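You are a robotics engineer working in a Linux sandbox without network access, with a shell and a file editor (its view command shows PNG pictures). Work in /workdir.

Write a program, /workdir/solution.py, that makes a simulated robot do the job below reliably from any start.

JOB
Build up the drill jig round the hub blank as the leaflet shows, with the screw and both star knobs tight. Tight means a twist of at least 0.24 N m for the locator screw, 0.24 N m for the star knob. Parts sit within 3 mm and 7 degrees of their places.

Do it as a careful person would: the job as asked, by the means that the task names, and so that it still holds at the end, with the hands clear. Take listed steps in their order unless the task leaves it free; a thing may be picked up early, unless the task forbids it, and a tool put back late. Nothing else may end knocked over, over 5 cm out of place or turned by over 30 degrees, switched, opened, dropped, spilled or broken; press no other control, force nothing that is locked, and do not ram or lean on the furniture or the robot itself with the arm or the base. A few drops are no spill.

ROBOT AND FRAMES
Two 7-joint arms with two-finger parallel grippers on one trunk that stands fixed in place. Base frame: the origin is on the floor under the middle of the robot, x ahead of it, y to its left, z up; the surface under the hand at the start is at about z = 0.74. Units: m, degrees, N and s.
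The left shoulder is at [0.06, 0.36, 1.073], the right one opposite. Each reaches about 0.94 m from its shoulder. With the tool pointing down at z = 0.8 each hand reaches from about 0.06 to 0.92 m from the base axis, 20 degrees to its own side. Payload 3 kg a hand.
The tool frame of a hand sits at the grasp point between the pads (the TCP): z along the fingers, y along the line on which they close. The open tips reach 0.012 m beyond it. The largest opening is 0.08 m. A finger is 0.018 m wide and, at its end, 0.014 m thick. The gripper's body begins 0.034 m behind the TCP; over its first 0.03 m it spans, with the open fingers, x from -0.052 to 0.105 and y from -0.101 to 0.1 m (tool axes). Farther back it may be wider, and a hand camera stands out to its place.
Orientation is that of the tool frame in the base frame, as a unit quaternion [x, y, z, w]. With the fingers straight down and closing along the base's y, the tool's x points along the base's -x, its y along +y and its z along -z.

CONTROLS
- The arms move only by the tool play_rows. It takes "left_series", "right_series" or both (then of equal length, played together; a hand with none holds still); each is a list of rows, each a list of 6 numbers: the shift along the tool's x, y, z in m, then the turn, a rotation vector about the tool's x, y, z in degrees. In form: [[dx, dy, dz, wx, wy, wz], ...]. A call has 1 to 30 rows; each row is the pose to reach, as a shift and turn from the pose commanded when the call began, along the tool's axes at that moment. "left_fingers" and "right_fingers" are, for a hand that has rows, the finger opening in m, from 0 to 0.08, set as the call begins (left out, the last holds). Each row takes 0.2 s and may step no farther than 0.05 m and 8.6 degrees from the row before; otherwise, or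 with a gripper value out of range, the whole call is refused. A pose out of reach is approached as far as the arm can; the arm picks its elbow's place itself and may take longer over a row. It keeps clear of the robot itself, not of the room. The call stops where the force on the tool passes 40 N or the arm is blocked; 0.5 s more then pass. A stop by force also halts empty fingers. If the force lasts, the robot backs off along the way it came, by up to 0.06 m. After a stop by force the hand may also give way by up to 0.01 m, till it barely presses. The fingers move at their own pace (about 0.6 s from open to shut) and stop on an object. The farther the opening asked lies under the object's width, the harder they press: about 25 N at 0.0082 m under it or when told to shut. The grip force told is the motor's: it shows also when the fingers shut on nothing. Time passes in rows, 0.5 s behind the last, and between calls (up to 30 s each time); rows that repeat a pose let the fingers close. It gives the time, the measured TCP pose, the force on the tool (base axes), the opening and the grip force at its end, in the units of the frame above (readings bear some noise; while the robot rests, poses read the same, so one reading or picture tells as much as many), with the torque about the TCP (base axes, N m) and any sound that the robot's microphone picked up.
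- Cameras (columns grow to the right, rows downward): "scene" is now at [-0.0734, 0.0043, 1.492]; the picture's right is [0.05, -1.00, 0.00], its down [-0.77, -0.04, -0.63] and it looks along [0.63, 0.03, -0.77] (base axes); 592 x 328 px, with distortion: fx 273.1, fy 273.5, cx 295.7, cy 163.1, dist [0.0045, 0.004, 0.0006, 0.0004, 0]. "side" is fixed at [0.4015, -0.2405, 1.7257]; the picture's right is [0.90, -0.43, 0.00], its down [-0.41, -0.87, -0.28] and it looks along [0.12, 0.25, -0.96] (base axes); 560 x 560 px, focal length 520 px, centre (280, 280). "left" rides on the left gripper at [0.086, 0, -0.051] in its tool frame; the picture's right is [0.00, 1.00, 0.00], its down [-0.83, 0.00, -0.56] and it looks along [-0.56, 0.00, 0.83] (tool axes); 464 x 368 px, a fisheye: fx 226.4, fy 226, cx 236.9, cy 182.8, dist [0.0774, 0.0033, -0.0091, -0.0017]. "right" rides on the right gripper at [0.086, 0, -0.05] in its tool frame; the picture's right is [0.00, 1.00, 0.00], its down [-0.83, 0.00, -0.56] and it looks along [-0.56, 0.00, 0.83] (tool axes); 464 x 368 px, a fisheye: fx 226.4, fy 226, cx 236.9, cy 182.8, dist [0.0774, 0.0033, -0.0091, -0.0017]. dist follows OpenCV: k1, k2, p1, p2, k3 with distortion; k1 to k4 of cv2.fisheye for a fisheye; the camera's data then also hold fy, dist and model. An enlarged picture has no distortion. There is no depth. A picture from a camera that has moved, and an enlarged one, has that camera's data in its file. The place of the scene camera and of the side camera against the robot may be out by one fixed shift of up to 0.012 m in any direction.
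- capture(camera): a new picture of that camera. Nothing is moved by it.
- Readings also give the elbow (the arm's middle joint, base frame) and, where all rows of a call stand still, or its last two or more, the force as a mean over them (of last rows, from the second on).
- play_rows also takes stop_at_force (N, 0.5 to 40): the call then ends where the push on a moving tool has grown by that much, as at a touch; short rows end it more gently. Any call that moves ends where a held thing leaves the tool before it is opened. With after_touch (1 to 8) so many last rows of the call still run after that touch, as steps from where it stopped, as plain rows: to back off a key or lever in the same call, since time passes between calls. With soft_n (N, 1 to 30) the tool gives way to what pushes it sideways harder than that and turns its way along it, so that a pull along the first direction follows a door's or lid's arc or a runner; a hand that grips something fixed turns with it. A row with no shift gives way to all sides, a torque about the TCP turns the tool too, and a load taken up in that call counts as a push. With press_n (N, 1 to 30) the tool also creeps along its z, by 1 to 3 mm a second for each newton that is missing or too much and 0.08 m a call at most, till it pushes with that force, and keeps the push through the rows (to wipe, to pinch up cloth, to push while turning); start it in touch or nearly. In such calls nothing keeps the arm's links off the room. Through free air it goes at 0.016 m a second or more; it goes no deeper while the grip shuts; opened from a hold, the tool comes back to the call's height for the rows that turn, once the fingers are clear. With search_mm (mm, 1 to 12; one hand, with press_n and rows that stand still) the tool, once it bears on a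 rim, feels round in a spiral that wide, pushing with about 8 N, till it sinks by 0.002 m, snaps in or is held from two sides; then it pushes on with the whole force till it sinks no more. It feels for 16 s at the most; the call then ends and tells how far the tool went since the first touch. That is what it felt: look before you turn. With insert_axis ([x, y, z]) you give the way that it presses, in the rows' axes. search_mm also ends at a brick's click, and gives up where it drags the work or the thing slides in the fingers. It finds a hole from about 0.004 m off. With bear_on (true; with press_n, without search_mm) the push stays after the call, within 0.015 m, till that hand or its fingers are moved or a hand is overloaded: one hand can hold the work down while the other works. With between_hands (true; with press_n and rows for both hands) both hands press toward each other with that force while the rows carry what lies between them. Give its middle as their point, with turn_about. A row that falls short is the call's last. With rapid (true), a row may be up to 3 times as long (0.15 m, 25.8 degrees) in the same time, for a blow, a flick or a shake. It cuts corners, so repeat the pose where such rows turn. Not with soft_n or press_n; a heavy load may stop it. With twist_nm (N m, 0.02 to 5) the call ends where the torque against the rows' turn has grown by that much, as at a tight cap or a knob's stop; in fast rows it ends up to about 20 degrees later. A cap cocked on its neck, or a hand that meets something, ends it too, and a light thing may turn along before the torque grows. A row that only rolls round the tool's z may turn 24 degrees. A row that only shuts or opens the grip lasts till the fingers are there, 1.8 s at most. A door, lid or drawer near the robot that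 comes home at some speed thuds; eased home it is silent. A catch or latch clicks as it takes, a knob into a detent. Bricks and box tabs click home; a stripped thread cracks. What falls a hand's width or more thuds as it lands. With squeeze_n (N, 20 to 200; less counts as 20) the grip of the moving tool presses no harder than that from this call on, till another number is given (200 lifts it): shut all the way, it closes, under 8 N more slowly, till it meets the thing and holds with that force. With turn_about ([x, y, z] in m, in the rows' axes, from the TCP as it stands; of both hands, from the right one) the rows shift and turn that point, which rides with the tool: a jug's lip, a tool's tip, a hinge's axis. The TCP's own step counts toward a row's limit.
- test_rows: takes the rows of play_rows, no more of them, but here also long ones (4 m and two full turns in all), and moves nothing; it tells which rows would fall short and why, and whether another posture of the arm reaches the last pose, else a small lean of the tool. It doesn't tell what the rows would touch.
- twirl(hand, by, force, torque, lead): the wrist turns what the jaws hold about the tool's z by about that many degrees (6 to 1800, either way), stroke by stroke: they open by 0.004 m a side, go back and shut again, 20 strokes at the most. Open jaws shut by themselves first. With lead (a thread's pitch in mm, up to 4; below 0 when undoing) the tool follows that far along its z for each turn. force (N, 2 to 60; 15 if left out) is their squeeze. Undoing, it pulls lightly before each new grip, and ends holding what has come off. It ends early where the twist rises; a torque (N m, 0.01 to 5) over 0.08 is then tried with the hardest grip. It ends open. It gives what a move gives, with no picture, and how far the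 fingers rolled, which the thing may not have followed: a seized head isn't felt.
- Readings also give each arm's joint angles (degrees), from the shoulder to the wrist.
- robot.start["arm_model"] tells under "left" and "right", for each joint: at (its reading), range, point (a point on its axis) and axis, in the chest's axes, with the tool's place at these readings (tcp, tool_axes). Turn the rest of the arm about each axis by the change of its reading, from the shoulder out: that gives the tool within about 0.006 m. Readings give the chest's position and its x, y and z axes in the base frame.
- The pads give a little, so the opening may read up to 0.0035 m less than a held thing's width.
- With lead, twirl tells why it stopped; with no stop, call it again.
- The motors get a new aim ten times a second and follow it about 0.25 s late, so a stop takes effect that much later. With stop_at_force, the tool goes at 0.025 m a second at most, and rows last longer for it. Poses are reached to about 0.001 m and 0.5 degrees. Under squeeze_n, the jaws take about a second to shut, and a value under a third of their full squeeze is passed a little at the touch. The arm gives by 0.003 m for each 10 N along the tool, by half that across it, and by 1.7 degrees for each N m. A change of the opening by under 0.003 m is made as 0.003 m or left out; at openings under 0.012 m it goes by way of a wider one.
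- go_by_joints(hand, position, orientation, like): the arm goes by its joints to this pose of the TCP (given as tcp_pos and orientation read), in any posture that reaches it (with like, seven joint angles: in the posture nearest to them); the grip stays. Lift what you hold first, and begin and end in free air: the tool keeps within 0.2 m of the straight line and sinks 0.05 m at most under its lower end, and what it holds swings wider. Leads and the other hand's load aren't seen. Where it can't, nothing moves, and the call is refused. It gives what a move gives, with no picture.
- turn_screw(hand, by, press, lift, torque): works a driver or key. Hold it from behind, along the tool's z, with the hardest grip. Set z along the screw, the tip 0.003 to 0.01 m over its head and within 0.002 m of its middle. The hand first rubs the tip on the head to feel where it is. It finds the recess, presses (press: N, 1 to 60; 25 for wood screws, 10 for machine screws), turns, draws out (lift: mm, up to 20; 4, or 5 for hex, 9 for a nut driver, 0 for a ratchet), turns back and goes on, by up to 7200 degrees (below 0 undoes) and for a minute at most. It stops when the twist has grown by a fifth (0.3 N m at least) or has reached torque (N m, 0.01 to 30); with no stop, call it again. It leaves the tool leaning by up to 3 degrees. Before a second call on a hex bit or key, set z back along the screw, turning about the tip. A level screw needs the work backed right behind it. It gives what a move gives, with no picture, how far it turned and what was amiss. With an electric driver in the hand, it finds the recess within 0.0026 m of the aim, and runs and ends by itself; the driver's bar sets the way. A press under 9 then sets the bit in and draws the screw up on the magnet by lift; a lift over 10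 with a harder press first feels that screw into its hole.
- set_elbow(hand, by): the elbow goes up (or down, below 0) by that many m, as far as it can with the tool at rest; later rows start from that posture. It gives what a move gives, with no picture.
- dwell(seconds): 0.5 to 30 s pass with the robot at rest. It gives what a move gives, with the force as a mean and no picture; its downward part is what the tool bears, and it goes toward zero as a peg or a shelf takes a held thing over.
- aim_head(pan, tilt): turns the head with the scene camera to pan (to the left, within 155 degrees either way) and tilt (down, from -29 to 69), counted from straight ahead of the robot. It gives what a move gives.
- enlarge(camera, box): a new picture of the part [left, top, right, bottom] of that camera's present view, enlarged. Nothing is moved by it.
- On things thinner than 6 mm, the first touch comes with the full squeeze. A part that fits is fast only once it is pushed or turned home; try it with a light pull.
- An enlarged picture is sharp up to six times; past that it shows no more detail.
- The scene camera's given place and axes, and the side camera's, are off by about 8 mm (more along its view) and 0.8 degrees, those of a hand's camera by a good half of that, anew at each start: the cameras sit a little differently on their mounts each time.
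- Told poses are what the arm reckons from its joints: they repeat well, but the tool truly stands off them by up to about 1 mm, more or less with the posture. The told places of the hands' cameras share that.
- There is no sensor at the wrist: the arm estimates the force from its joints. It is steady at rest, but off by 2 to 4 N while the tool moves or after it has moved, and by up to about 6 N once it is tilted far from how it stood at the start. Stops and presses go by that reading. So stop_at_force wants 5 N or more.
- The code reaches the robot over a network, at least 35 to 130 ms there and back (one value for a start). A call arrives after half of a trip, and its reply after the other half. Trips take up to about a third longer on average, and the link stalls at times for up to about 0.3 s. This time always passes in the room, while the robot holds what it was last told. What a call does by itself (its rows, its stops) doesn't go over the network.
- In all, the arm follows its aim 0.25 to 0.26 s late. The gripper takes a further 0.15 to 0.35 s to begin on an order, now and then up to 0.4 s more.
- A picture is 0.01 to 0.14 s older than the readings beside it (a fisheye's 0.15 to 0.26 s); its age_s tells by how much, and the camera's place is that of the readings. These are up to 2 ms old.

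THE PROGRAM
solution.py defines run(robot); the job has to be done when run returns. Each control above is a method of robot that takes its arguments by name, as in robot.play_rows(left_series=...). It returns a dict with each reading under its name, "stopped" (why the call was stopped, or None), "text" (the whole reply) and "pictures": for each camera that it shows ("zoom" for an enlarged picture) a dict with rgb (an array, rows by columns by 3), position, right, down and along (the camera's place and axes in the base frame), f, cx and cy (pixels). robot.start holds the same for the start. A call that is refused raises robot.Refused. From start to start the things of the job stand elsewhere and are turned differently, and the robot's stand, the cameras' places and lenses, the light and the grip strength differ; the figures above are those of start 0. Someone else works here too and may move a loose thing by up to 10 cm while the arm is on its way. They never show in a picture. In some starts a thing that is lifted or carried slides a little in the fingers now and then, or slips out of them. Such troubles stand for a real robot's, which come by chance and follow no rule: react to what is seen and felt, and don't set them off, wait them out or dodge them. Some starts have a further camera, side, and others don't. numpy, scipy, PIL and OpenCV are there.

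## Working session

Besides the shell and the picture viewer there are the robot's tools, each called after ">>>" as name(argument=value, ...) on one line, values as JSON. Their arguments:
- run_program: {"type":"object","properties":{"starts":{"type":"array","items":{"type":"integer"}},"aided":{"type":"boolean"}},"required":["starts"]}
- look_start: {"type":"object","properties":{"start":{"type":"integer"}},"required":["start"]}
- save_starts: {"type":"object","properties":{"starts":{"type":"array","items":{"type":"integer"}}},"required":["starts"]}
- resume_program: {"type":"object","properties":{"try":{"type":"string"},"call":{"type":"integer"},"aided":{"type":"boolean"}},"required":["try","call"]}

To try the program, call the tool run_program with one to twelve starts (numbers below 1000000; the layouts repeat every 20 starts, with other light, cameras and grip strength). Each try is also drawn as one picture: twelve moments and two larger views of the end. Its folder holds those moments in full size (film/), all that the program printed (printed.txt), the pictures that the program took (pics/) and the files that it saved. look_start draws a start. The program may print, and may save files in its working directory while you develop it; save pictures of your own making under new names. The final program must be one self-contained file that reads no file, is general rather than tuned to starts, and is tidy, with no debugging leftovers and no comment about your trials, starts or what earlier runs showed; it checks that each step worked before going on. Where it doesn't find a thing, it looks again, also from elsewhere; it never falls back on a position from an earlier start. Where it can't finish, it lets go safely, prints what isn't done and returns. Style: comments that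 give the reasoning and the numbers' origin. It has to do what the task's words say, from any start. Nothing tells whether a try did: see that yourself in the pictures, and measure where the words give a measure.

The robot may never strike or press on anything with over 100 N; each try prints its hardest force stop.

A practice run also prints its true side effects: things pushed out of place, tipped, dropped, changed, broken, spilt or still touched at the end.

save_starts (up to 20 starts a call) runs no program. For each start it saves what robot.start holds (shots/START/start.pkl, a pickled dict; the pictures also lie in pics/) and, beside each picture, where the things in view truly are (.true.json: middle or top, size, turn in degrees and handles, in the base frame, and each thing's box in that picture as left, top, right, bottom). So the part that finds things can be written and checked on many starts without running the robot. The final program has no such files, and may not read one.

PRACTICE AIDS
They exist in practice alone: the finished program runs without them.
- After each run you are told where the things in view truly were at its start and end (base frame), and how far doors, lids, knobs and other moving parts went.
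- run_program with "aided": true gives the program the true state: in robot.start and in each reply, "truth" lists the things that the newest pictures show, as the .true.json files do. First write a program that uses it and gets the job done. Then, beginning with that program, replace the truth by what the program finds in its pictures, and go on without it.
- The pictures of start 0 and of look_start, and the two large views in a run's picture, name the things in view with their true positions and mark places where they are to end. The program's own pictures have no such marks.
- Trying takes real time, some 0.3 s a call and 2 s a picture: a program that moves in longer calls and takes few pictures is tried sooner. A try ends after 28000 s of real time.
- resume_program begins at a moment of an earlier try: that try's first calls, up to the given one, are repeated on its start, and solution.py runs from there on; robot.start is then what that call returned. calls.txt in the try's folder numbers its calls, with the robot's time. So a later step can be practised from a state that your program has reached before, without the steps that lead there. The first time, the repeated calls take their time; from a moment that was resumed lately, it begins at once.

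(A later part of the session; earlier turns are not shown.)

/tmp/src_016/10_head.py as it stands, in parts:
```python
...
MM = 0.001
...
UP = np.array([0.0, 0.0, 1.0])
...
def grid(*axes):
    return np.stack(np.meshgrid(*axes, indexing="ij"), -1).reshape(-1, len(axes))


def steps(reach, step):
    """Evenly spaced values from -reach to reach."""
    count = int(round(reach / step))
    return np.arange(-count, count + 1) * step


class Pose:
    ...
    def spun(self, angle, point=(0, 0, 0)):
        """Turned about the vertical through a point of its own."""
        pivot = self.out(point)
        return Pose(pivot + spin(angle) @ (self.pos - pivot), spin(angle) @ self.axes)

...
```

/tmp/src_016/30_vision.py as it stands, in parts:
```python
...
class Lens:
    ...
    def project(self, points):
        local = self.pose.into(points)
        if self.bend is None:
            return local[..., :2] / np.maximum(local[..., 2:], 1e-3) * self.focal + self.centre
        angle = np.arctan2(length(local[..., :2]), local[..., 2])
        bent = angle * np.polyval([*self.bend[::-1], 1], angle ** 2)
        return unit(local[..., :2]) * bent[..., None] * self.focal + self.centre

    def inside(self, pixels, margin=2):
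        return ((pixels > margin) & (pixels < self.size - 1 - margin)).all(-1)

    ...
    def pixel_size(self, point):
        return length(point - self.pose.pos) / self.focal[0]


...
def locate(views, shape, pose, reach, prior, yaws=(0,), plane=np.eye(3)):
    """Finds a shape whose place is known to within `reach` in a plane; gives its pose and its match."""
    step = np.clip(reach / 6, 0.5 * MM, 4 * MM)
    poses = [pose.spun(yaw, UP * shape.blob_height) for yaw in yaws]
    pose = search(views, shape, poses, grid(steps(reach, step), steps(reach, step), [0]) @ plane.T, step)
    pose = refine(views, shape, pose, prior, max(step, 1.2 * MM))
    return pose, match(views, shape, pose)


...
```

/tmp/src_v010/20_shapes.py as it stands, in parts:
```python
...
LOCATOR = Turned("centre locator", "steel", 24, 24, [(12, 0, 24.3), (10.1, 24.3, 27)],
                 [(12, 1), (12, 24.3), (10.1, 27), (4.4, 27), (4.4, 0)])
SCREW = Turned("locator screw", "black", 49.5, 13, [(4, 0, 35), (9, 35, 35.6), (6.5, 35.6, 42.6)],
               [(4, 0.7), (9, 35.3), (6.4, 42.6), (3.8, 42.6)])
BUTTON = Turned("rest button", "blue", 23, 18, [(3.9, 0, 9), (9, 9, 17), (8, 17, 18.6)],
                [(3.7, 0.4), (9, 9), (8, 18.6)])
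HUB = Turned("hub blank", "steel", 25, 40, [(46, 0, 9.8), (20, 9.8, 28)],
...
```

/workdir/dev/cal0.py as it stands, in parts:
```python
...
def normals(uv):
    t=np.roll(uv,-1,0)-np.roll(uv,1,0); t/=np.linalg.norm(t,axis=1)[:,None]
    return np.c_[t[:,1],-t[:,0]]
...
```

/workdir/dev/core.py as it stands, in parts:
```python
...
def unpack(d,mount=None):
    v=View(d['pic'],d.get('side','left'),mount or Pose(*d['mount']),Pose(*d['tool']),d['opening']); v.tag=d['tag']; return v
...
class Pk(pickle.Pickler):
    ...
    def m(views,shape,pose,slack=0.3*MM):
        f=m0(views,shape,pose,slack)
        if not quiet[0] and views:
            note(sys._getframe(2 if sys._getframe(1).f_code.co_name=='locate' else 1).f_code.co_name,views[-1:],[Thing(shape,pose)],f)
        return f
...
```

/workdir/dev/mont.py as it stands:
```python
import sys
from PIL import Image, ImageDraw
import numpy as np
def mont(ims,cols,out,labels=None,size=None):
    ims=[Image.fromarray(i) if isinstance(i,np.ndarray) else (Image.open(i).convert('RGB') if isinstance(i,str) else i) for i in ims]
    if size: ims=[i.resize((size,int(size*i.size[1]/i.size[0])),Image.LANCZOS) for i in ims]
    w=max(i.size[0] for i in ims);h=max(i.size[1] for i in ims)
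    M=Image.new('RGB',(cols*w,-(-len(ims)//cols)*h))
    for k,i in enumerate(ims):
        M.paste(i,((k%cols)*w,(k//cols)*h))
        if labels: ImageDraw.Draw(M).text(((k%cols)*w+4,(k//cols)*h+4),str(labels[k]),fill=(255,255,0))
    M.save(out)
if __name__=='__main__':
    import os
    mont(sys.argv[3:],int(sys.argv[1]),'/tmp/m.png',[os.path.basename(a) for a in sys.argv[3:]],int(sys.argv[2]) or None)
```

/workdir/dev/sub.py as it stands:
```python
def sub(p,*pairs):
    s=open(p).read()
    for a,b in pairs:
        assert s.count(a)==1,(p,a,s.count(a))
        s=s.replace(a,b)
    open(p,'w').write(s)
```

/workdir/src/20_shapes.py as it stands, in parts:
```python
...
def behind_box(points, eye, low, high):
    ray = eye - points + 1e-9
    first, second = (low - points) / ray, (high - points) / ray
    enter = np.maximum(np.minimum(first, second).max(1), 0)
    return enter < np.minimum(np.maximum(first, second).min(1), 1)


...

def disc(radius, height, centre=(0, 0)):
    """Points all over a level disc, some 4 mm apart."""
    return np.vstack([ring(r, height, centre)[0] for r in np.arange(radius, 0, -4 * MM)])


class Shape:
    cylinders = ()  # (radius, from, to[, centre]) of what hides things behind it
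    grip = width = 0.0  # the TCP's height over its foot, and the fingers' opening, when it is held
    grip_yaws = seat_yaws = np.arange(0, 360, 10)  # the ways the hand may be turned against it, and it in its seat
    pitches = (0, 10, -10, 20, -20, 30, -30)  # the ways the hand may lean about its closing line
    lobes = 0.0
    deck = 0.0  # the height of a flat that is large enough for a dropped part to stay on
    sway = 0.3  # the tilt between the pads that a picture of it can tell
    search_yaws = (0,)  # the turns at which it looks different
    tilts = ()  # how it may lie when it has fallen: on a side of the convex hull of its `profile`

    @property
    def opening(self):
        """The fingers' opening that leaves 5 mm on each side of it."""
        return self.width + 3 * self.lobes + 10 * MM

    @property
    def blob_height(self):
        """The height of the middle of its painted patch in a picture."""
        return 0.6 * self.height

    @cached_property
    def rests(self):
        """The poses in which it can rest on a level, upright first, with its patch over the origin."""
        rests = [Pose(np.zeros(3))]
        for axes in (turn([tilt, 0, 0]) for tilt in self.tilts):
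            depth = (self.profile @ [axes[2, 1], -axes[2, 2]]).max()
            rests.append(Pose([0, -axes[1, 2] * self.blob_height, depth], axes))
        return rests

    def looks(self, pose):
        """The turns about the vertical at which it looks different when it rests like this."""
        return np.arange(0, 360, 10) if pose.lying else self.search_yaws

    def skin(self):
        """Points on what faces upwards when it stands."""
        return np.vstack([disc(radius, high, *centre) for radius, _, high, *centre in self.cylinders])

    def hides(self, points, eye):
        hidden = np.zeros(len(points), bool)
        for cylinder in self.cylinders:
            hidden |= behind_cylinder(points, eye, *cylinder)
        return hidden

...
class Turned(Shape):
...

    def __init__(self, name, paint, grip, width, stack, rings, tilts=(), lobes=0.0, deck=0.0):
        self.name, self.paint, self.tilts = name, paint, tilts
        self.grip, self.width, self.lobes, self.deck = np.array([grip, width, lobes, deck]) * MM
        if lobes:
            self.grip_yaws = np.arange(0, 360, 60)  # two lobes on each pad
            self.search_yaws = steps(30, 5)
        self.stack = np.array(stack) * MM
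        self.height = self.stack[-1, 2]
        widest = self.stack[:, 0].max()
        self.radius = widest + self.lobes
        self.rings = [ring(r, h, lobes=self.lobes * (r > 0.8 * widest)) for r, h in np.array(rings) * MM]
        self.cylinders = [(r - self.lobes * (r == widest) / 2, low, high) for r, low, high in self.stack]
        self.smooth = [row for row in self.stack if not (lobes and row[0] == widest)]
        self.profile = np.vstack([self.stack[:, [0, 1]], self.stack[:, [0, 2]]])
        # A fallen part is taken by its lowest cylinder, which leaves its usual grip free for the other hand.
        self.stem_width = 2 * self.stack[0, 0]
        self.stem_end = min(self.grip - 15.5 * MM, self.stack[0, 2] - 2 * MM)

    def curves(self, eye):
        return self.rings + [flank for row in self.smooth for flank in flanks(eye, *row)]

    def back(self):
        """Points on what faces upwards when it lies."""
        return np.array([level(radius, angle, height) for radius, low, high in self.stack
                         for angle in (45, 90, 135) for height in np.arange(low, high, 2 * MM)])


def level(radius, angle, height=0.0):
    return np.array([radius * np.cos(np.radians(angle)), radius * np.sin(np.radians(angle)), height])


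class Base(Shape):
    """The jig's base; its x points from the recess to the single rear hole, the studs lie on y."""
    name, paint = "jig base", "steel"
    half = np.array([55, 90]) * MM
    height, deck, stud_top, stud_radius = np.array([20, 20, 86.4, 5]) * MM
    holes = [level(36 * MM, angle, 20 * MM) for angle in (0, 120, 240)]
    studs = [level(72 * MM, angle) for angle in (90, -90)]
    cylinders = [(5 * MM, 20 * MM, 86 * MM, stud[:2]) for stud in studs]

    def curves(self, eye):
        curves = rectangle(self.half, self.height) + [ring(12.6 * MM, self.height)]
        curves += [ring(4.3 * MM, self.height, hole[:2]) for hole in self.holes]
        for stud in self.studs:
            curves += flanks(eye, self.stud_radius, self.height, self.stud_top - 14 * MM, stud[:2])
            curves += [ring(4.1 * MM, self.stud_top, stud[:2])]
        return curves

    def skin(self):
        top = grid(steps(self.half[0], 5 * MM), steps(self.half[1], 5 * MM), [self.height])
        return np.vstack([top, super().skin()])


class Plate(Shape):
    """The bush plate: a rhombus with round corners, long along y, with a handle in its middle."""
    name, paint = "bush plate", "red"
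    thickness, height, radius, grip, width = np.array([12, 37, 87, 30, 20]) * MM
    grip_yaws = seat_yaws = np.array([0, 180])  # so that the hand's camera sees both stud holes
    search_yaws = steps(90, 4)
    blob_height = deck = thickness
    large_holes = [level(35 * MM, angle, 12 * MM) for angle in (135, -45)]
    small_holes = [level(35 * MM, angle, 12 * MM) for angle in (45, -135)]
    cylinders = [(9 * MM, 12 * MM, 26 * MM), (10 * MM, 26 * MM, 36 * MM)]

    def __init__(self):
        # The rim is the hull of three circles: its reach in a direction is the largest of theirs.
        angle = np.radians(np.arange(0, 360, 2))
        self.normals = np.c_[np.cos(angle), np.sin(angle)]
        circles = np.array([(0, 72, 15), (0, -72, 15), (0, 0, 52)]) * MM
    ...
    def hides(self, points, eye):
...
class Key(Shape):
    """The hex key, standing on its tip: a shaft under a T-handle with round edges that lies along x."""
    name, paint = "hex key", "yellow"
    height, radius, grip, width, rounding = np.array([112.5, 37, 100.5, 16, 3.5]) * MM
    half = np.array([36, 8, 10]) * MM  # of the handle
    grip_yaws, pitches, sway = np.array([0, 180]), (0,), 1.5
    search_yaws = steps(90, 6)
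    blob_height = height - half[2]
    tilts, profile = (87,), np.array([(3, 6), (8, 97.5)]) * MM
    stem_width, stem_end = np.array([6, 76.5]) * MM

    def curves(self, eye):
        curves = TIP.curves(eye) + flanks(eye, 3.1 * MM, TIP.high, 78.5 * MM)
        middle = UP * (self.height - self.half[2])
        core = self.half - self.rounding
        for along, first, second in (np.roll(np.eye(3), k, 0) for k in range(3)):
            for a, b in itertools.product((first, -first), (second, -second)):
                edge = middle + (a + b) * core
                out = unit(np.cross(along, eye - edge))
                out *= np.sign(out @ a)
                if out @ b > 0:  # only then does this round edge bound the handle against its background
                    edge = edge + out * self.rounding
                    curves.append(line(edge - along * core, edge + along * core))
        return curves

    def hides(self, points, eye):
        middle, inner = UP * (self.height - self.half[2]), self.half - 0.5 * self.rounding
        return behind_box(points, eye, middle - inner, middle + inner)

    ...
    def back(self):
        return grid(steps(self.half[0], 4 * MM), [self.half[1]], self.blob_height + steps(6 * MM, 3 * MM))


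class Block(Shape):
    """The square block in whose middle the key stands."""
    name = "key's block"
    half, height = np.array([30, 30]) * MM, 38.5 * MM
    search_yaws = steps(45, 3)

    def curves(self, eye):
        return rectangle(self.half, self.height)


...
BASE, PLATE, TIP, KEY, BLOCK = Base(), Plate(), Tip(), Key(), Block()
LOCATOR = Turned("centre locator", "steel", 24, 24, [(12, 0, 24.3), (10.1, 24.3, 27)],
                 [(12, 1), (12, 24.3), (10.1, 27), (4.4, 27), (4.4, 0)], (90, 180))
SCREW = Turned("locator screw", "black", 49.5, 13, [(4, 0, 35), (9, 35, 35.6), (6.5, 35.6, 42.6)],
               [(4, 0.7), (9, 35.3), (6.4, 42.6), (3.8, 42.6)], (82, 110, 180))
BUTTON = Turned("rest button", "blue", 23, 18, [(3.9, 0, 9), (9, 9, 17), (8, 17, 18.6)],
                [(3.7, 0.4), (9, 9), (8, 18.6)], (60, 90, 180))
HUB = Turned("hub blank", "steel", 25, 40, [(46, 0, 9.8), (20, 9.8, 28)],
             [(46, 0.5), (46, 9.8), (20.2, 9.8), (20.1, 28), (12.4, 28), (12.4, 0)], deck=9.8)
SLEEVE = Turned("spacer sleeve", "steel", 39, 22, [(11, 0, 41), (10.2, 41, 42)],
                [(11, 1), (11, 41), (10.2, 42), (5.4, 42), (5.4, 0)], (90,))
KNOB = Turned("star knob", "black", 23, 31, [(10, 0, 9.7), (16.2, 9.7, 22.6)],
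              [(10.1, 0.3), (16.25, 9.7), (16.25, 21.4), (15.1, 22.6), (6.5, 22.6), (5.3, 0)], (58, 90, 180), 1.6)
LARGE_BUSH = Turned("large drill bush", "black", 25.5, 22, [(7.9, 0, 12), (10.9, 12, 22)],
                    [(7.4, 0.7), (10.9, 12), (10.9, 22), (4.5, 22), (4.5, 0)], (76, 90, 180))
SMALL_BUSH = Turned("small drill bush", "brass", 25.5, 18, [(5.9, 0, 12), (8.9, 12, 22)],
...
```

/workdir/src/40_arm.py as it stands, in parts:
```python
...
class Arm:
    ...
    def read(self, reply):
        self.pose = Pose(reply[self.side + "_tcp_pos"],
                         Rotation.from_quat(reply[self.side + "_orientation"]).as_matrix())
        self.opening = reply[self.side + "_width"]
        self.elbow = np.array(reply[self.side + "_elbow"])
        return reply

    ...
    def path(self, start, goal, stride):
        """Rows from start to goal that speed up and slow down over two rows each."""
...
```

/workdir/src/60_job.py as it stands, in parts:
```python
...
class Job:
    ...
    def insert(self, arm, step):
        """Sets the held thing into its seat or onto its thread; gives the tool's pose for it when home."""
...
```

View /workdir/runs/020_start501/film.png

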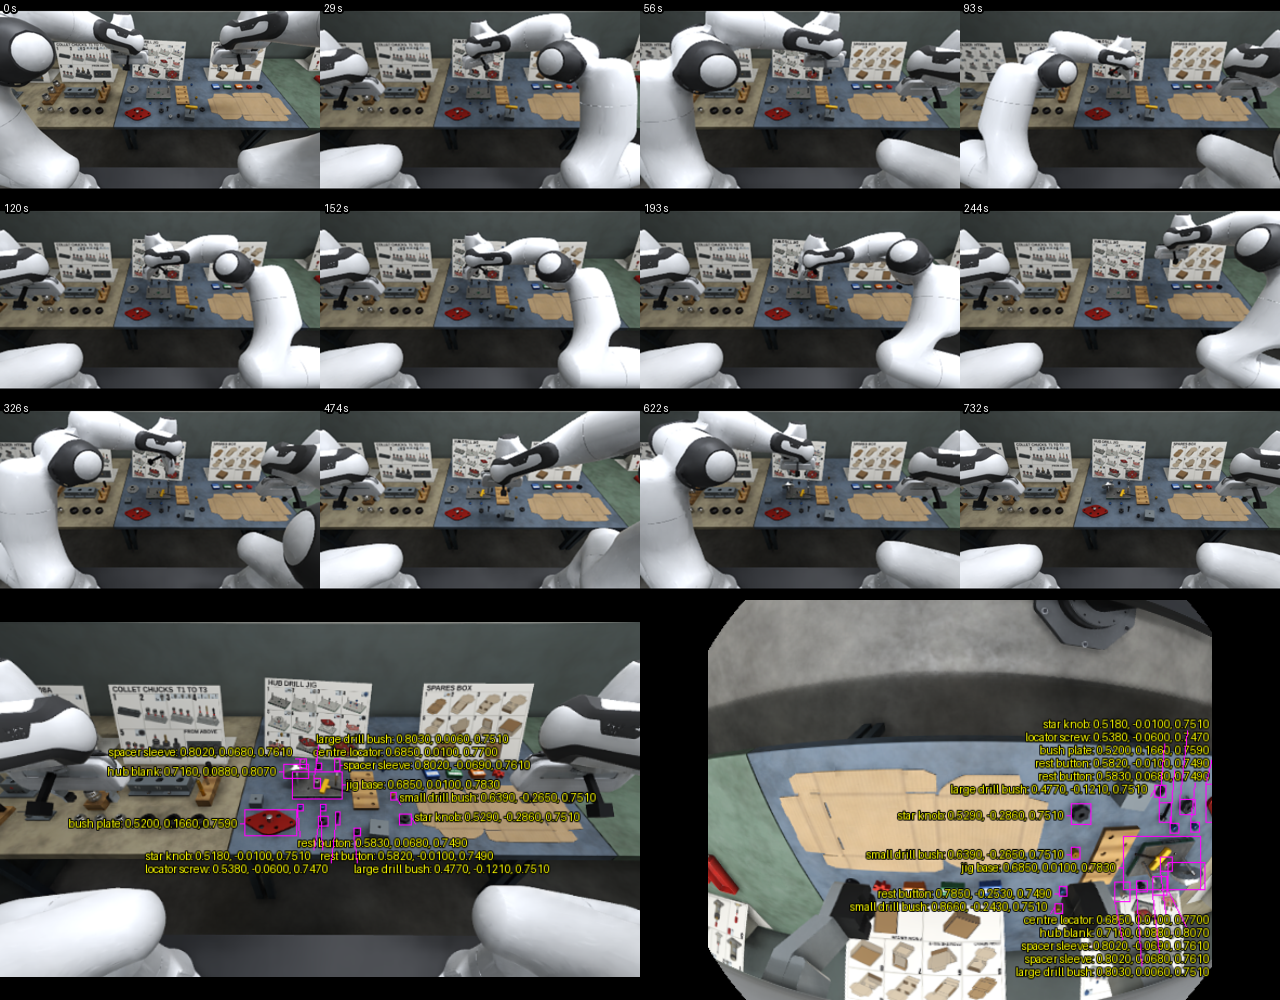

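```bash
cd /workdir && sed -n 125,260p /tmp/l.txt | grep -v -E "look_closely|close_in|set_elbow" | cut -c1-200; cat > /tmp/a.py <<'E'
exec(open('/workdir/dev/core.py').read())
ims=[]
for s,c in ((501,(0.68,0.02)),(508,(0.48,-0.04)),(513,(0.52,0.08)),(519,(0.59,0.05))):
    f=sorted(glob.glob(f'/workdir/runs/020_start{s}/survey*.pkl'))[-1]
    V=[unpack(d) for d in pickle.load(open(f,'rb'))]
    p=np.array([*c,0.77]); V=[v for v in V if v.inside(v.project(p),60)]
    V.sort(key=lambda v:v.pixel_size(p))
    for v in V[:3]:
        u=v.project(p); h=0.15/v.pixel_size(p); u=np.clip(u,h,v.size-h).astype(int); h=int(h)
        ims.append(cv2.resize(v.rgb[max(u[1]-h,0):u[1]+h,max(u[0]-h,0):u[0]+h],(480,480),interpolation=cv2.INTER_CUBIC))
    print(s,len(V),V[0].size)
mont(ims,3,'/tmp/m.png',['']*len(ims),None)
E
python3 /tmp/a.py
```

```text
   identified 13 of 14 [('bush plat', 0.318, 0.255, 0.757, 0), ('hub blank', 0.612, 0.225, 0.752, 0), ('small dri', 0.434, -0.034, 0.751, 0), ('small dri', 0.369, -0.083, 0.75, 0), ('rest butt', 0.416
Setback no hex key was found within reach
   identified 13 of 14 [('bush plat', 0.318, 0.255, 0.757, 0), ('hub blank', 0.612, 0.225, 0.753, 0), ('rest butt', 0.517, -0.226, 0.75, 0), ('spacer sl', 0.292, -0.101, 0.76, 0), ('small dri', 0.435,
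Setback no hex key was found within reach
== hub
   identified 2 of 3 [('bush plat', 0.318, 0.255, 0.757, 0), ('hub blank', 0.612, 0.225, 0.753, 0)]
   pick left hub blank at [0.6119 0.2246 0.753 ] tilt 0 hand [  0.  -0.   0. -60.] cost 0.0
   seized [-0.3912  0.     24.8754] 179.9 0.0396
   INJECTED drop of hub blank at [0.5385 0.0703 0.8634] share 0.6527399959968135
   truth [{'name': 'hub blank', 'centre': [0.567, 0.106, 0.804], 'size': [0.092, 0.092, 0.028], 'yaw': 0.0, 'tilt': 50, 'foot_top_z': [0.747, 0.86]}]
Setback injected drop of the hub blank
   identified 1 of 3 [('bush plat', 0.318, 0.255, 0.757, 0)]
Setback no hub blank was found within reach
== plate
   identified 2 of 2 [('bush plat', 0.318, 0.255, 0.757, 0), ('hex key', 0.597, 0.002, 0.743, 87)]
   pick right bush plate at [0.3182 0.2552 0.7572] tilt 0 hand [ -0.   0.   0. 145.] cost 0.5
   seized [ 0.4663  0.     30.3133] 179.8 0.0207
   INJECTED drop of bush plate at [0.4907 0.0992 0.8685] share 0.6357991007727218
   truth [{'name': 'bush plate', 'centre': [0.457, 0.12, 0.778], 'size': [0.174, 0.104, 0.037], 'yaw': 127.0, 'tilt': 1, 'foot_top_z': [0.758, 0.798]}]
Setback injected drop of the bush plate
   identified 0 of 2 []
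--- 519
   INJECTED drop of hex key at [0.602  0.0209 0.9393] share 0.5993970524370837
   truth []
Setback injected drop of the hex key
== key back
   identified 13 of 14 [('bush plat', 0.43, 0.244, 0.758, 0), ('hub blank', 0.688, 0.294, 0.754, 0), ('hex key', 0.555, 0.045, 0.747, 87), ('rest butt', 0.465, -0.217, 0.749, 0), ('large dri', 0.412, 
   pick left hex key at [0.5553 0.0446 0.7469] tilt 87 hand [   0.    0.    0. -138.] cost 9.0
Setback the hex key is not where it was
   identified 13 of 14 [('bush plat', 0.429, 0.244, 0.758, 0), ('hub blank', 0.688, 0.294, 0.753, 0), ('hex key', 0.551, 0.049, 0.748, 87), ('rest butt', 0.465, -0.216, 0.75, 0), ('rest butt', 0.597, 
   pick right hex key at [0.5506 0.0491 0.7481] tilt 87 hand [ 7. -7.  0. 43.] cost 9.3
Setback the hand met something on its way to the hex key
   identified 13 of 14 [('bush plat', 0.429, 0.245, 0.758, 0), ('hub blank', 0.688, 0.294, 0.754, 0), ('hex key', 0.557, 0.044, 0.745, 87), ('rest butt', 0.465, -0.216, 0.75, 0), ('rest butt', 0.597, 
   pick left hex key at [0.5566 0.0436 0.7452] tilt 87 hand [  -0.    0.    0. -139.] cost 23.8
Setback the hand met something on its way to the hex key
== hub
   identified 3 of 3 [('bush plat', 0.43, 0.245, 0.758, 0), ('hub blank', 0.688, 0.294, 0.753, 0), ('hex key', 0.554, 0.042, 0.746, 87)]
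   pick left hub blank at [0.6881 0.2943 0.7532] tilt 0 hand [  0.  -0.   0. -50.] cost 0.0
   seized [ 0.316   0.     25.0249] 179.8 0.0394
   INJECTED drop of hub blank at [0.6351 0.0591 0.8417] share 0.8550614857429215
   truth [{'name': 'hub blank', 'centre': [0.639, 0.083, 0.792], 'size': [0.092, 0.092, 0.028], 'yaw': 34.0, 'tilt': 25, 'foot_top_z': [0.752, 0.832]}]
Setback injected drop of the hub blank
   identified 2 of 3 [('bush plat', 0.429, 0.244, 0.758, 0), ('hex key', 0.556, 0.042, 0.743, 87)]
Setback no hub blank was found within reach
== plate
   identified 2 of 2 [('bush plat', 0.429, 0.244, 0.758, 0), ('hex key', 0.556, 0.044, 0.748, 87)]
   pick left bush plate at [0.4294 0.2444 0.7584] tilt 0 hand [0. 0. 0. 3.] cost 1.1
   seized [-0.1835  0.     30.1745] 179.7 0.0207
   INJECTED drop of bush plate at [0.6362 0.0592 0.8892] share 0.8881502022678983
   truth [{'name': 'bush plate', 'centre': [0.537, 0.037, 0.777], 'size': [0.174, 0.104, 0.037], 'yaw': 92.0, 'tilt': 9, 'foot_top_z': [0.745, 0.809]}]
Setback injected drop of the bush plate
   identified 2 of 2 [('bush plat', 0.54, 0.035, 0.765, 0), ('hex key', 0.444, -0.017, 0.744, 87)]
501 4 [464 464]
508 6 [464 464]
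513 7 [464 464]
519 6 [464 464]
```

View /tmp/m.png

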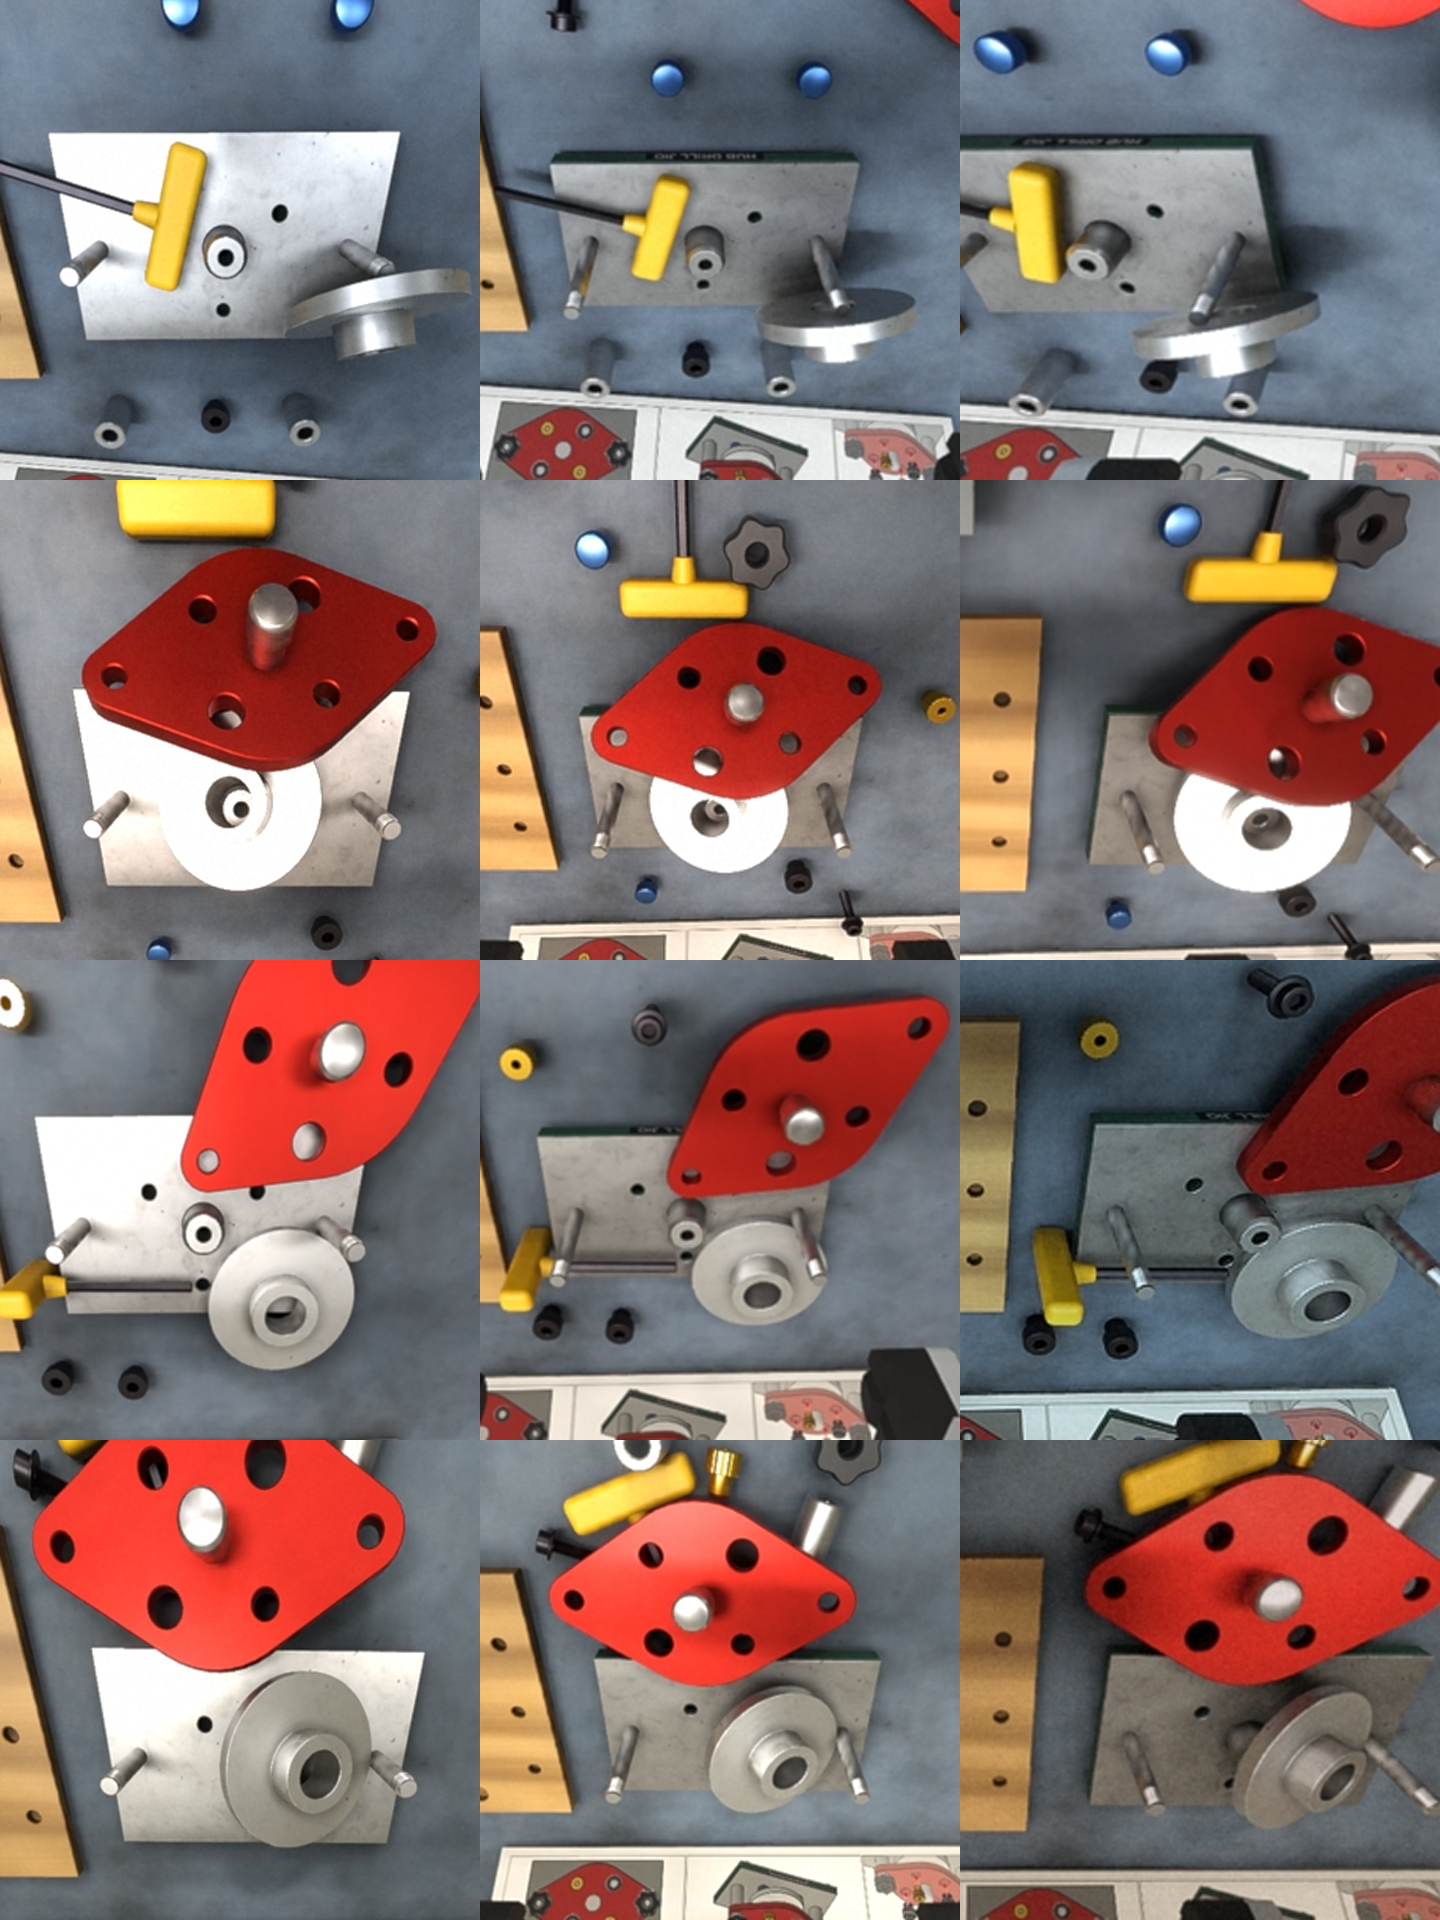

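```bash
cd /workdir && cp -r src dev/src_019 && cat > /tmp/e.py <<'E'
import sys,re; sys.path.insert(0,'/workdir/dev')
from sub import sub
P='/workdir/src/20_shapes.py'
s=open(P).read()
def between(s,a,b,new):
    i=s.index(a); j=s.index(b,i); return s[:i]+new+s[j:]
s=between(s,'def disc(radius','class Shape:','''def spaced(low, high):
    """Values from low to high that lie at most 3 mm apart."""
    return np.linspace(low, high, 1 + int(np.ceil((high - low) / (3 * MM) - 1e-6)))


def cylinder_skin(radius, low, high, centre=(0, 0)):
    """Points all over a cylinder's side and ends."""
    circles = [(radius, z) for z in spaced(low, high)] + [(r, z) for r in spaced(0, radius)[:-1] for z in (low, high)]
    return np.array([level(r, angle, z) + [*centre, 0] for r, z in circles
                     for angle in np.linspace(0, 360, 4 + 4 * int(r / (2 * MM)), endpoint=False)])


''')
s=between(s,'class Shape:','    def hides(self, points, eye):','''class Shape:
    cylinders = ()  # (radius, from, to[, centre]) of what hides things behind it
    grip = width = 0.0  # the TCP's height over its foot, and the fingers' opening, when it is held
    grip_yaws = seat_yaws = np.arange(0, 360, 10)  # the ways the hand may be turned against it, and it in its seat
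    pitches = (0, 10, -10, 20, -20, 30, -30)  # the ways the hand may lean about its closing line
    lobes = 0.0
    sway = 0.3  # the tilt between the pads that a picture of it can tell
    search_yaws = (0,)  # the turns at which it looks different
    most_tilt = 180  # beyond this it cannot be righted once it has fallen
    pinch_yaws = np.arange(0, 360, 15)  # the directions across its axis in which the pads can close on it

    @property
    def opening(self):
        """The fingers' opening that leaves 5 mm on each side of it."""
        return self.width + 3 * self.lobes + 10 * MM

    @property
    def heart(self):
        """The middle of its painted patch in a picture."""
        return UP * 0.6 * self.height

    @property
    def pinch_spots(self):
        """The points at which the hand may aim when it has fallen."""
        return np.arange(-6 * MM, self.height + 6 * MM, 2 * MM)[:, None] * UP

    @cached_property
    def skin(self):
        """Points all over it."""
        return np.vstack([self.flats(), *(cylinder_skin(*cylinder) for cylinder in self.cylinders)])

    def flats(self):
        """Points on the faces that belong to none of its cylinders."""
        return np.zeros((0, 3))

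''')
s=between(s,'    def __init__(self, name, paint, grip','        if lobes:','''    def __init__(self, name, paint, grip, width, stack, rings, lobes=0.0, most_tilt=180):
        self.name, self.paint, self.most_tilt = name, paint, most_tilt
        self.grip, self.width, self.lobes = np.array([grip, width, lobes]) * MM
''')
s=between(s,'        self.profile = np.vstack','    def curves(self, eye):\n        return self.rings','\n')
s=between(s,'\n    def back(self):\n        """Points on what faces upwards when it lies','\n\ndef level(','')
s=s.replace("height, deck, stud_top, stud_radius = np.array([20, 20, 86.4, 5]) * MM","height, stud_top, stud_radius = np.array([20, 86.4, 5]) * MM")
s=between(s,'    def skin(self):\n        top = grid(steps(self.half[0], 5','\n\nclass Plate','''    def flats(self):
        return grid(*(spaced(-half, half) for half in self.half), [self.height])
''')
s=s.replace("    blob_height = deck = thickness\n","    heart, most_tilt, pinch_spots = UP * thickness, 75, [UP * grip]\n")
s=between(s,'    def skin(self):\n        top = np.vstack([self.rim','    def hides(','''    def flats(self):
        top = grid(spaced(-self.radius, self.radius), spaced(-self.radius, self.radius))
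        top = np.vstack([top[(top @ self.normals.T < self.reach).all(1)], self.rim])
        return np.vstack([np.c_[top, np.full(len(top), self.thickness)], np.c_[self.rim, np.zeros(len(self.rim))]])

''')
s=between(s,'    blob_height = height - half[2]','    def curves(self, eye):\n        curves = TIP','''    heart = UP * (height - half[2])
    cylinders = np.array([(3, 6, 78.5), (5.5, 78.5, 92.5)]) * MM  # the shaft and its collar
    pinch_yaws = (0, 90, 180, 270)
    pinch_spots = np.r_[np.arange(20, 80, 4)[:, None] * MM * UP, heart + steps(24 * MM, 8 * MM)[:, None] * [1, 0, 0]]

''')
s=s.replace("        middle = UP * (self.height - self.half[2])\n        core","        core").replace("edge = middle + (a + b)","edge = self.heart + (a + b)")
s=between(s,'        middle, inner = UP *','\n\nclass Block','''        inner = self.half - 0.5 * self.rounding
        return behind_box(points, eye, self.heart - inner, self.heart + inner)

    def flats(self):
        points = grid(*(spaced(-half, half) for half in self.half))
        return self.heart + points[np.isclose(abs(points), self.half).any(1)]
''')
s=s.replace("(4.4, 0)], (90, 180))","(4.4, 0)])").replace("(3.8, 42.6)], (82, 110, 180))","(3.8, 42.6)])").replace("(8, 18.6)], (60, 90, 180))","(8, 18.6)])")
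s=s.replace("deck=9.8)","most_tilt=75)").replace("(5.4, 0)], (90,))","(5.4, 0)], most_tilt=90)").replace(", (58, 90, 180), 1.6)",", lobes=1.6)").replace(", (76, 90, 180))",")")
open(P,'w').write(s)
sub('/workdir/src/30_vision.py',("pose.spun(yaw, UP * shape.blob_height)","pose.spun(yaw, shape.heart)"))
E
python3 /tmp/e.py; grep -n "blob_height\|skin\|\.rest\b\|rests\|deck\|stem_\|\.foot\|lying\|looks(" src/*.py | cut -c1-170
```

```text
src/10_head.py:118:    def lying(self):
src/20_shapes.py:66:def cylinder_skin(radius, low, high, centre=(0, 0)):
src/20_shapes.py:100:    def skin(self):
src/20_shapes.py:102:        return np.vstack([self.flats(), *(cylinder_skin(*cylinder) for cylinder in self.cylinders)])
src/40_arm.py:24:        self.rest = None  # the resting pose in which that thing can be set down
src/50_bench.py:60:        return min(self.shape.rests, key=lambda rest: abs(rest.tilt - self.pose.tilt))
src/50_bench.py:65:        return self.pose.out(UP * self.shape.blob_height) - self.rest.out(UP * self.shape.blob_height)
src/50_bench.py:67:    def skin(self):
src/50_bench.py:68:        return self.pose.out(self.shape.back() if self.pose.lying else self.shape.skin())
src/50_bench.py:72:        skin = self.skin()
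src/50_bench.py:73:        return length((skin - point)[skin[:, 2] > floor + 3 * MM, :2]).min(initial=1.0)
src/50_bench.py:89:        places = blobs(views, shape.paint, height + rest.out(UP * shape.blob_height)[2],
src/50_bench.py:91:    around = ring(max(shape.radius, shape.blob_height * rest.lying) + 8 * MM, 0)[0]
src/50_bench.py:101:                               shape.looks(rest))[0]
src/50_bench.py:102:            colour = min(paint_share(seeing, shape.paint, part.skin(), shape) / 0.6, 1)
src/50_bench.py:115:        raised = [(TABLE + TRAY, "wood", None)] + [(thing.pose.pos[2] + thing.shape.deck, thing.shape.paint, thing)
src/50_bench.py:116:                                                   for thing in [*known, *found] if thing.shape.deck]
src/50_bench.py:118:        for rests, floors, least in ((slice(1), low, 0.5), (slice(1, None), low, 0.5), (slice(None), raised, 0.3)):
src/50_bench.py:120:                for rest, floor in itertools.product(shape.rests[rests], floors):
src/50_bench.py:123:                if score > least and thing.shape in missing and vacant(thing.foot):
src/50_bench.py:147:        named = self.footprints(thing for thing in things if thing.shape is not KEY) & ~wood
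src/50_bench.py:166:            covered[self.area.cells(thing.skin())] = True
src/50_bench.py:171:        room = ndimage.distance_transform_edt(self.bare & ~self.footprints(things))[::5, ::5]
src/60_job.py:57:    """The tool's poses, in the part's frame, for taking it as it rests with the hand pitched so."""
src/60_job.py:58:    shape, rest = part.shape, part.rest
src/60_job.py:67:        tool = tool.raised(shape.grip - 12 * MM - span.min() if by_top(tool) else shape.stem_end - span.max())
src/60_job.py:160:        span = max(load.shape.radius, load.shape.height / 2 * load.pose.lying) + 16 * MM
src/60_job.py:162:        tool = tool.raised(below + 12 * MM - load.foot[2])
src/60_job.py:181:        points = np.vstack([self.bench.tops, *(thing.skin() for thing in things)])
src/60_job.py:294:        """Sees just where and how the part rests; gives the view, or None if it rests otherwise than thought."""
src/60_job.py:295:        shape, rest = part.shape, part.rest
src/60_job.py:297:        span = 2 * max(shape.radius, shape.blob_height * rest.lying) + 44 * MM
src/60_job.py:298:        views = [arm.look(part.pose.out(UP * shape.blob_height) if rest.lying else part.middle, span)]
src/60_job.py:300:        for other in shape.rests:
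src/60_job.py:301:            pose = part.pose if other is rest else other.moved(part.foot)
src/60_job.py:302:            pose, fit = locate(views, shape, pose, 9 * MM, deviations(5 * MM, 0.1 * MM, 0.01, 5), shape.looks(other))
src/60_job.py:318:            view = arm.look(part.middle, max(2 * shape.radius, shape.height * bool(part.rest.tilt)) + 30 * MM)
src/60_job.py:327:        arm.seize(part, shape.width if by_top(tool) else shape.stem_width)
src/60_job.py:328:        arm.rest = shape.rests[0] if by_top(tool) else part.rest
src/60_job.py:338:            if part.shape is KEY and not part.rest.tilt:
src/60_job.py:367:        poses = [Pose([*spot[:2], base[2]], spin(yaw)) @ arm.rest for yaw in range(0, 360, 30)]
src/60_job.py:368:        if arm.rest.tilt:  # turned so that it can be taken for handing over
```

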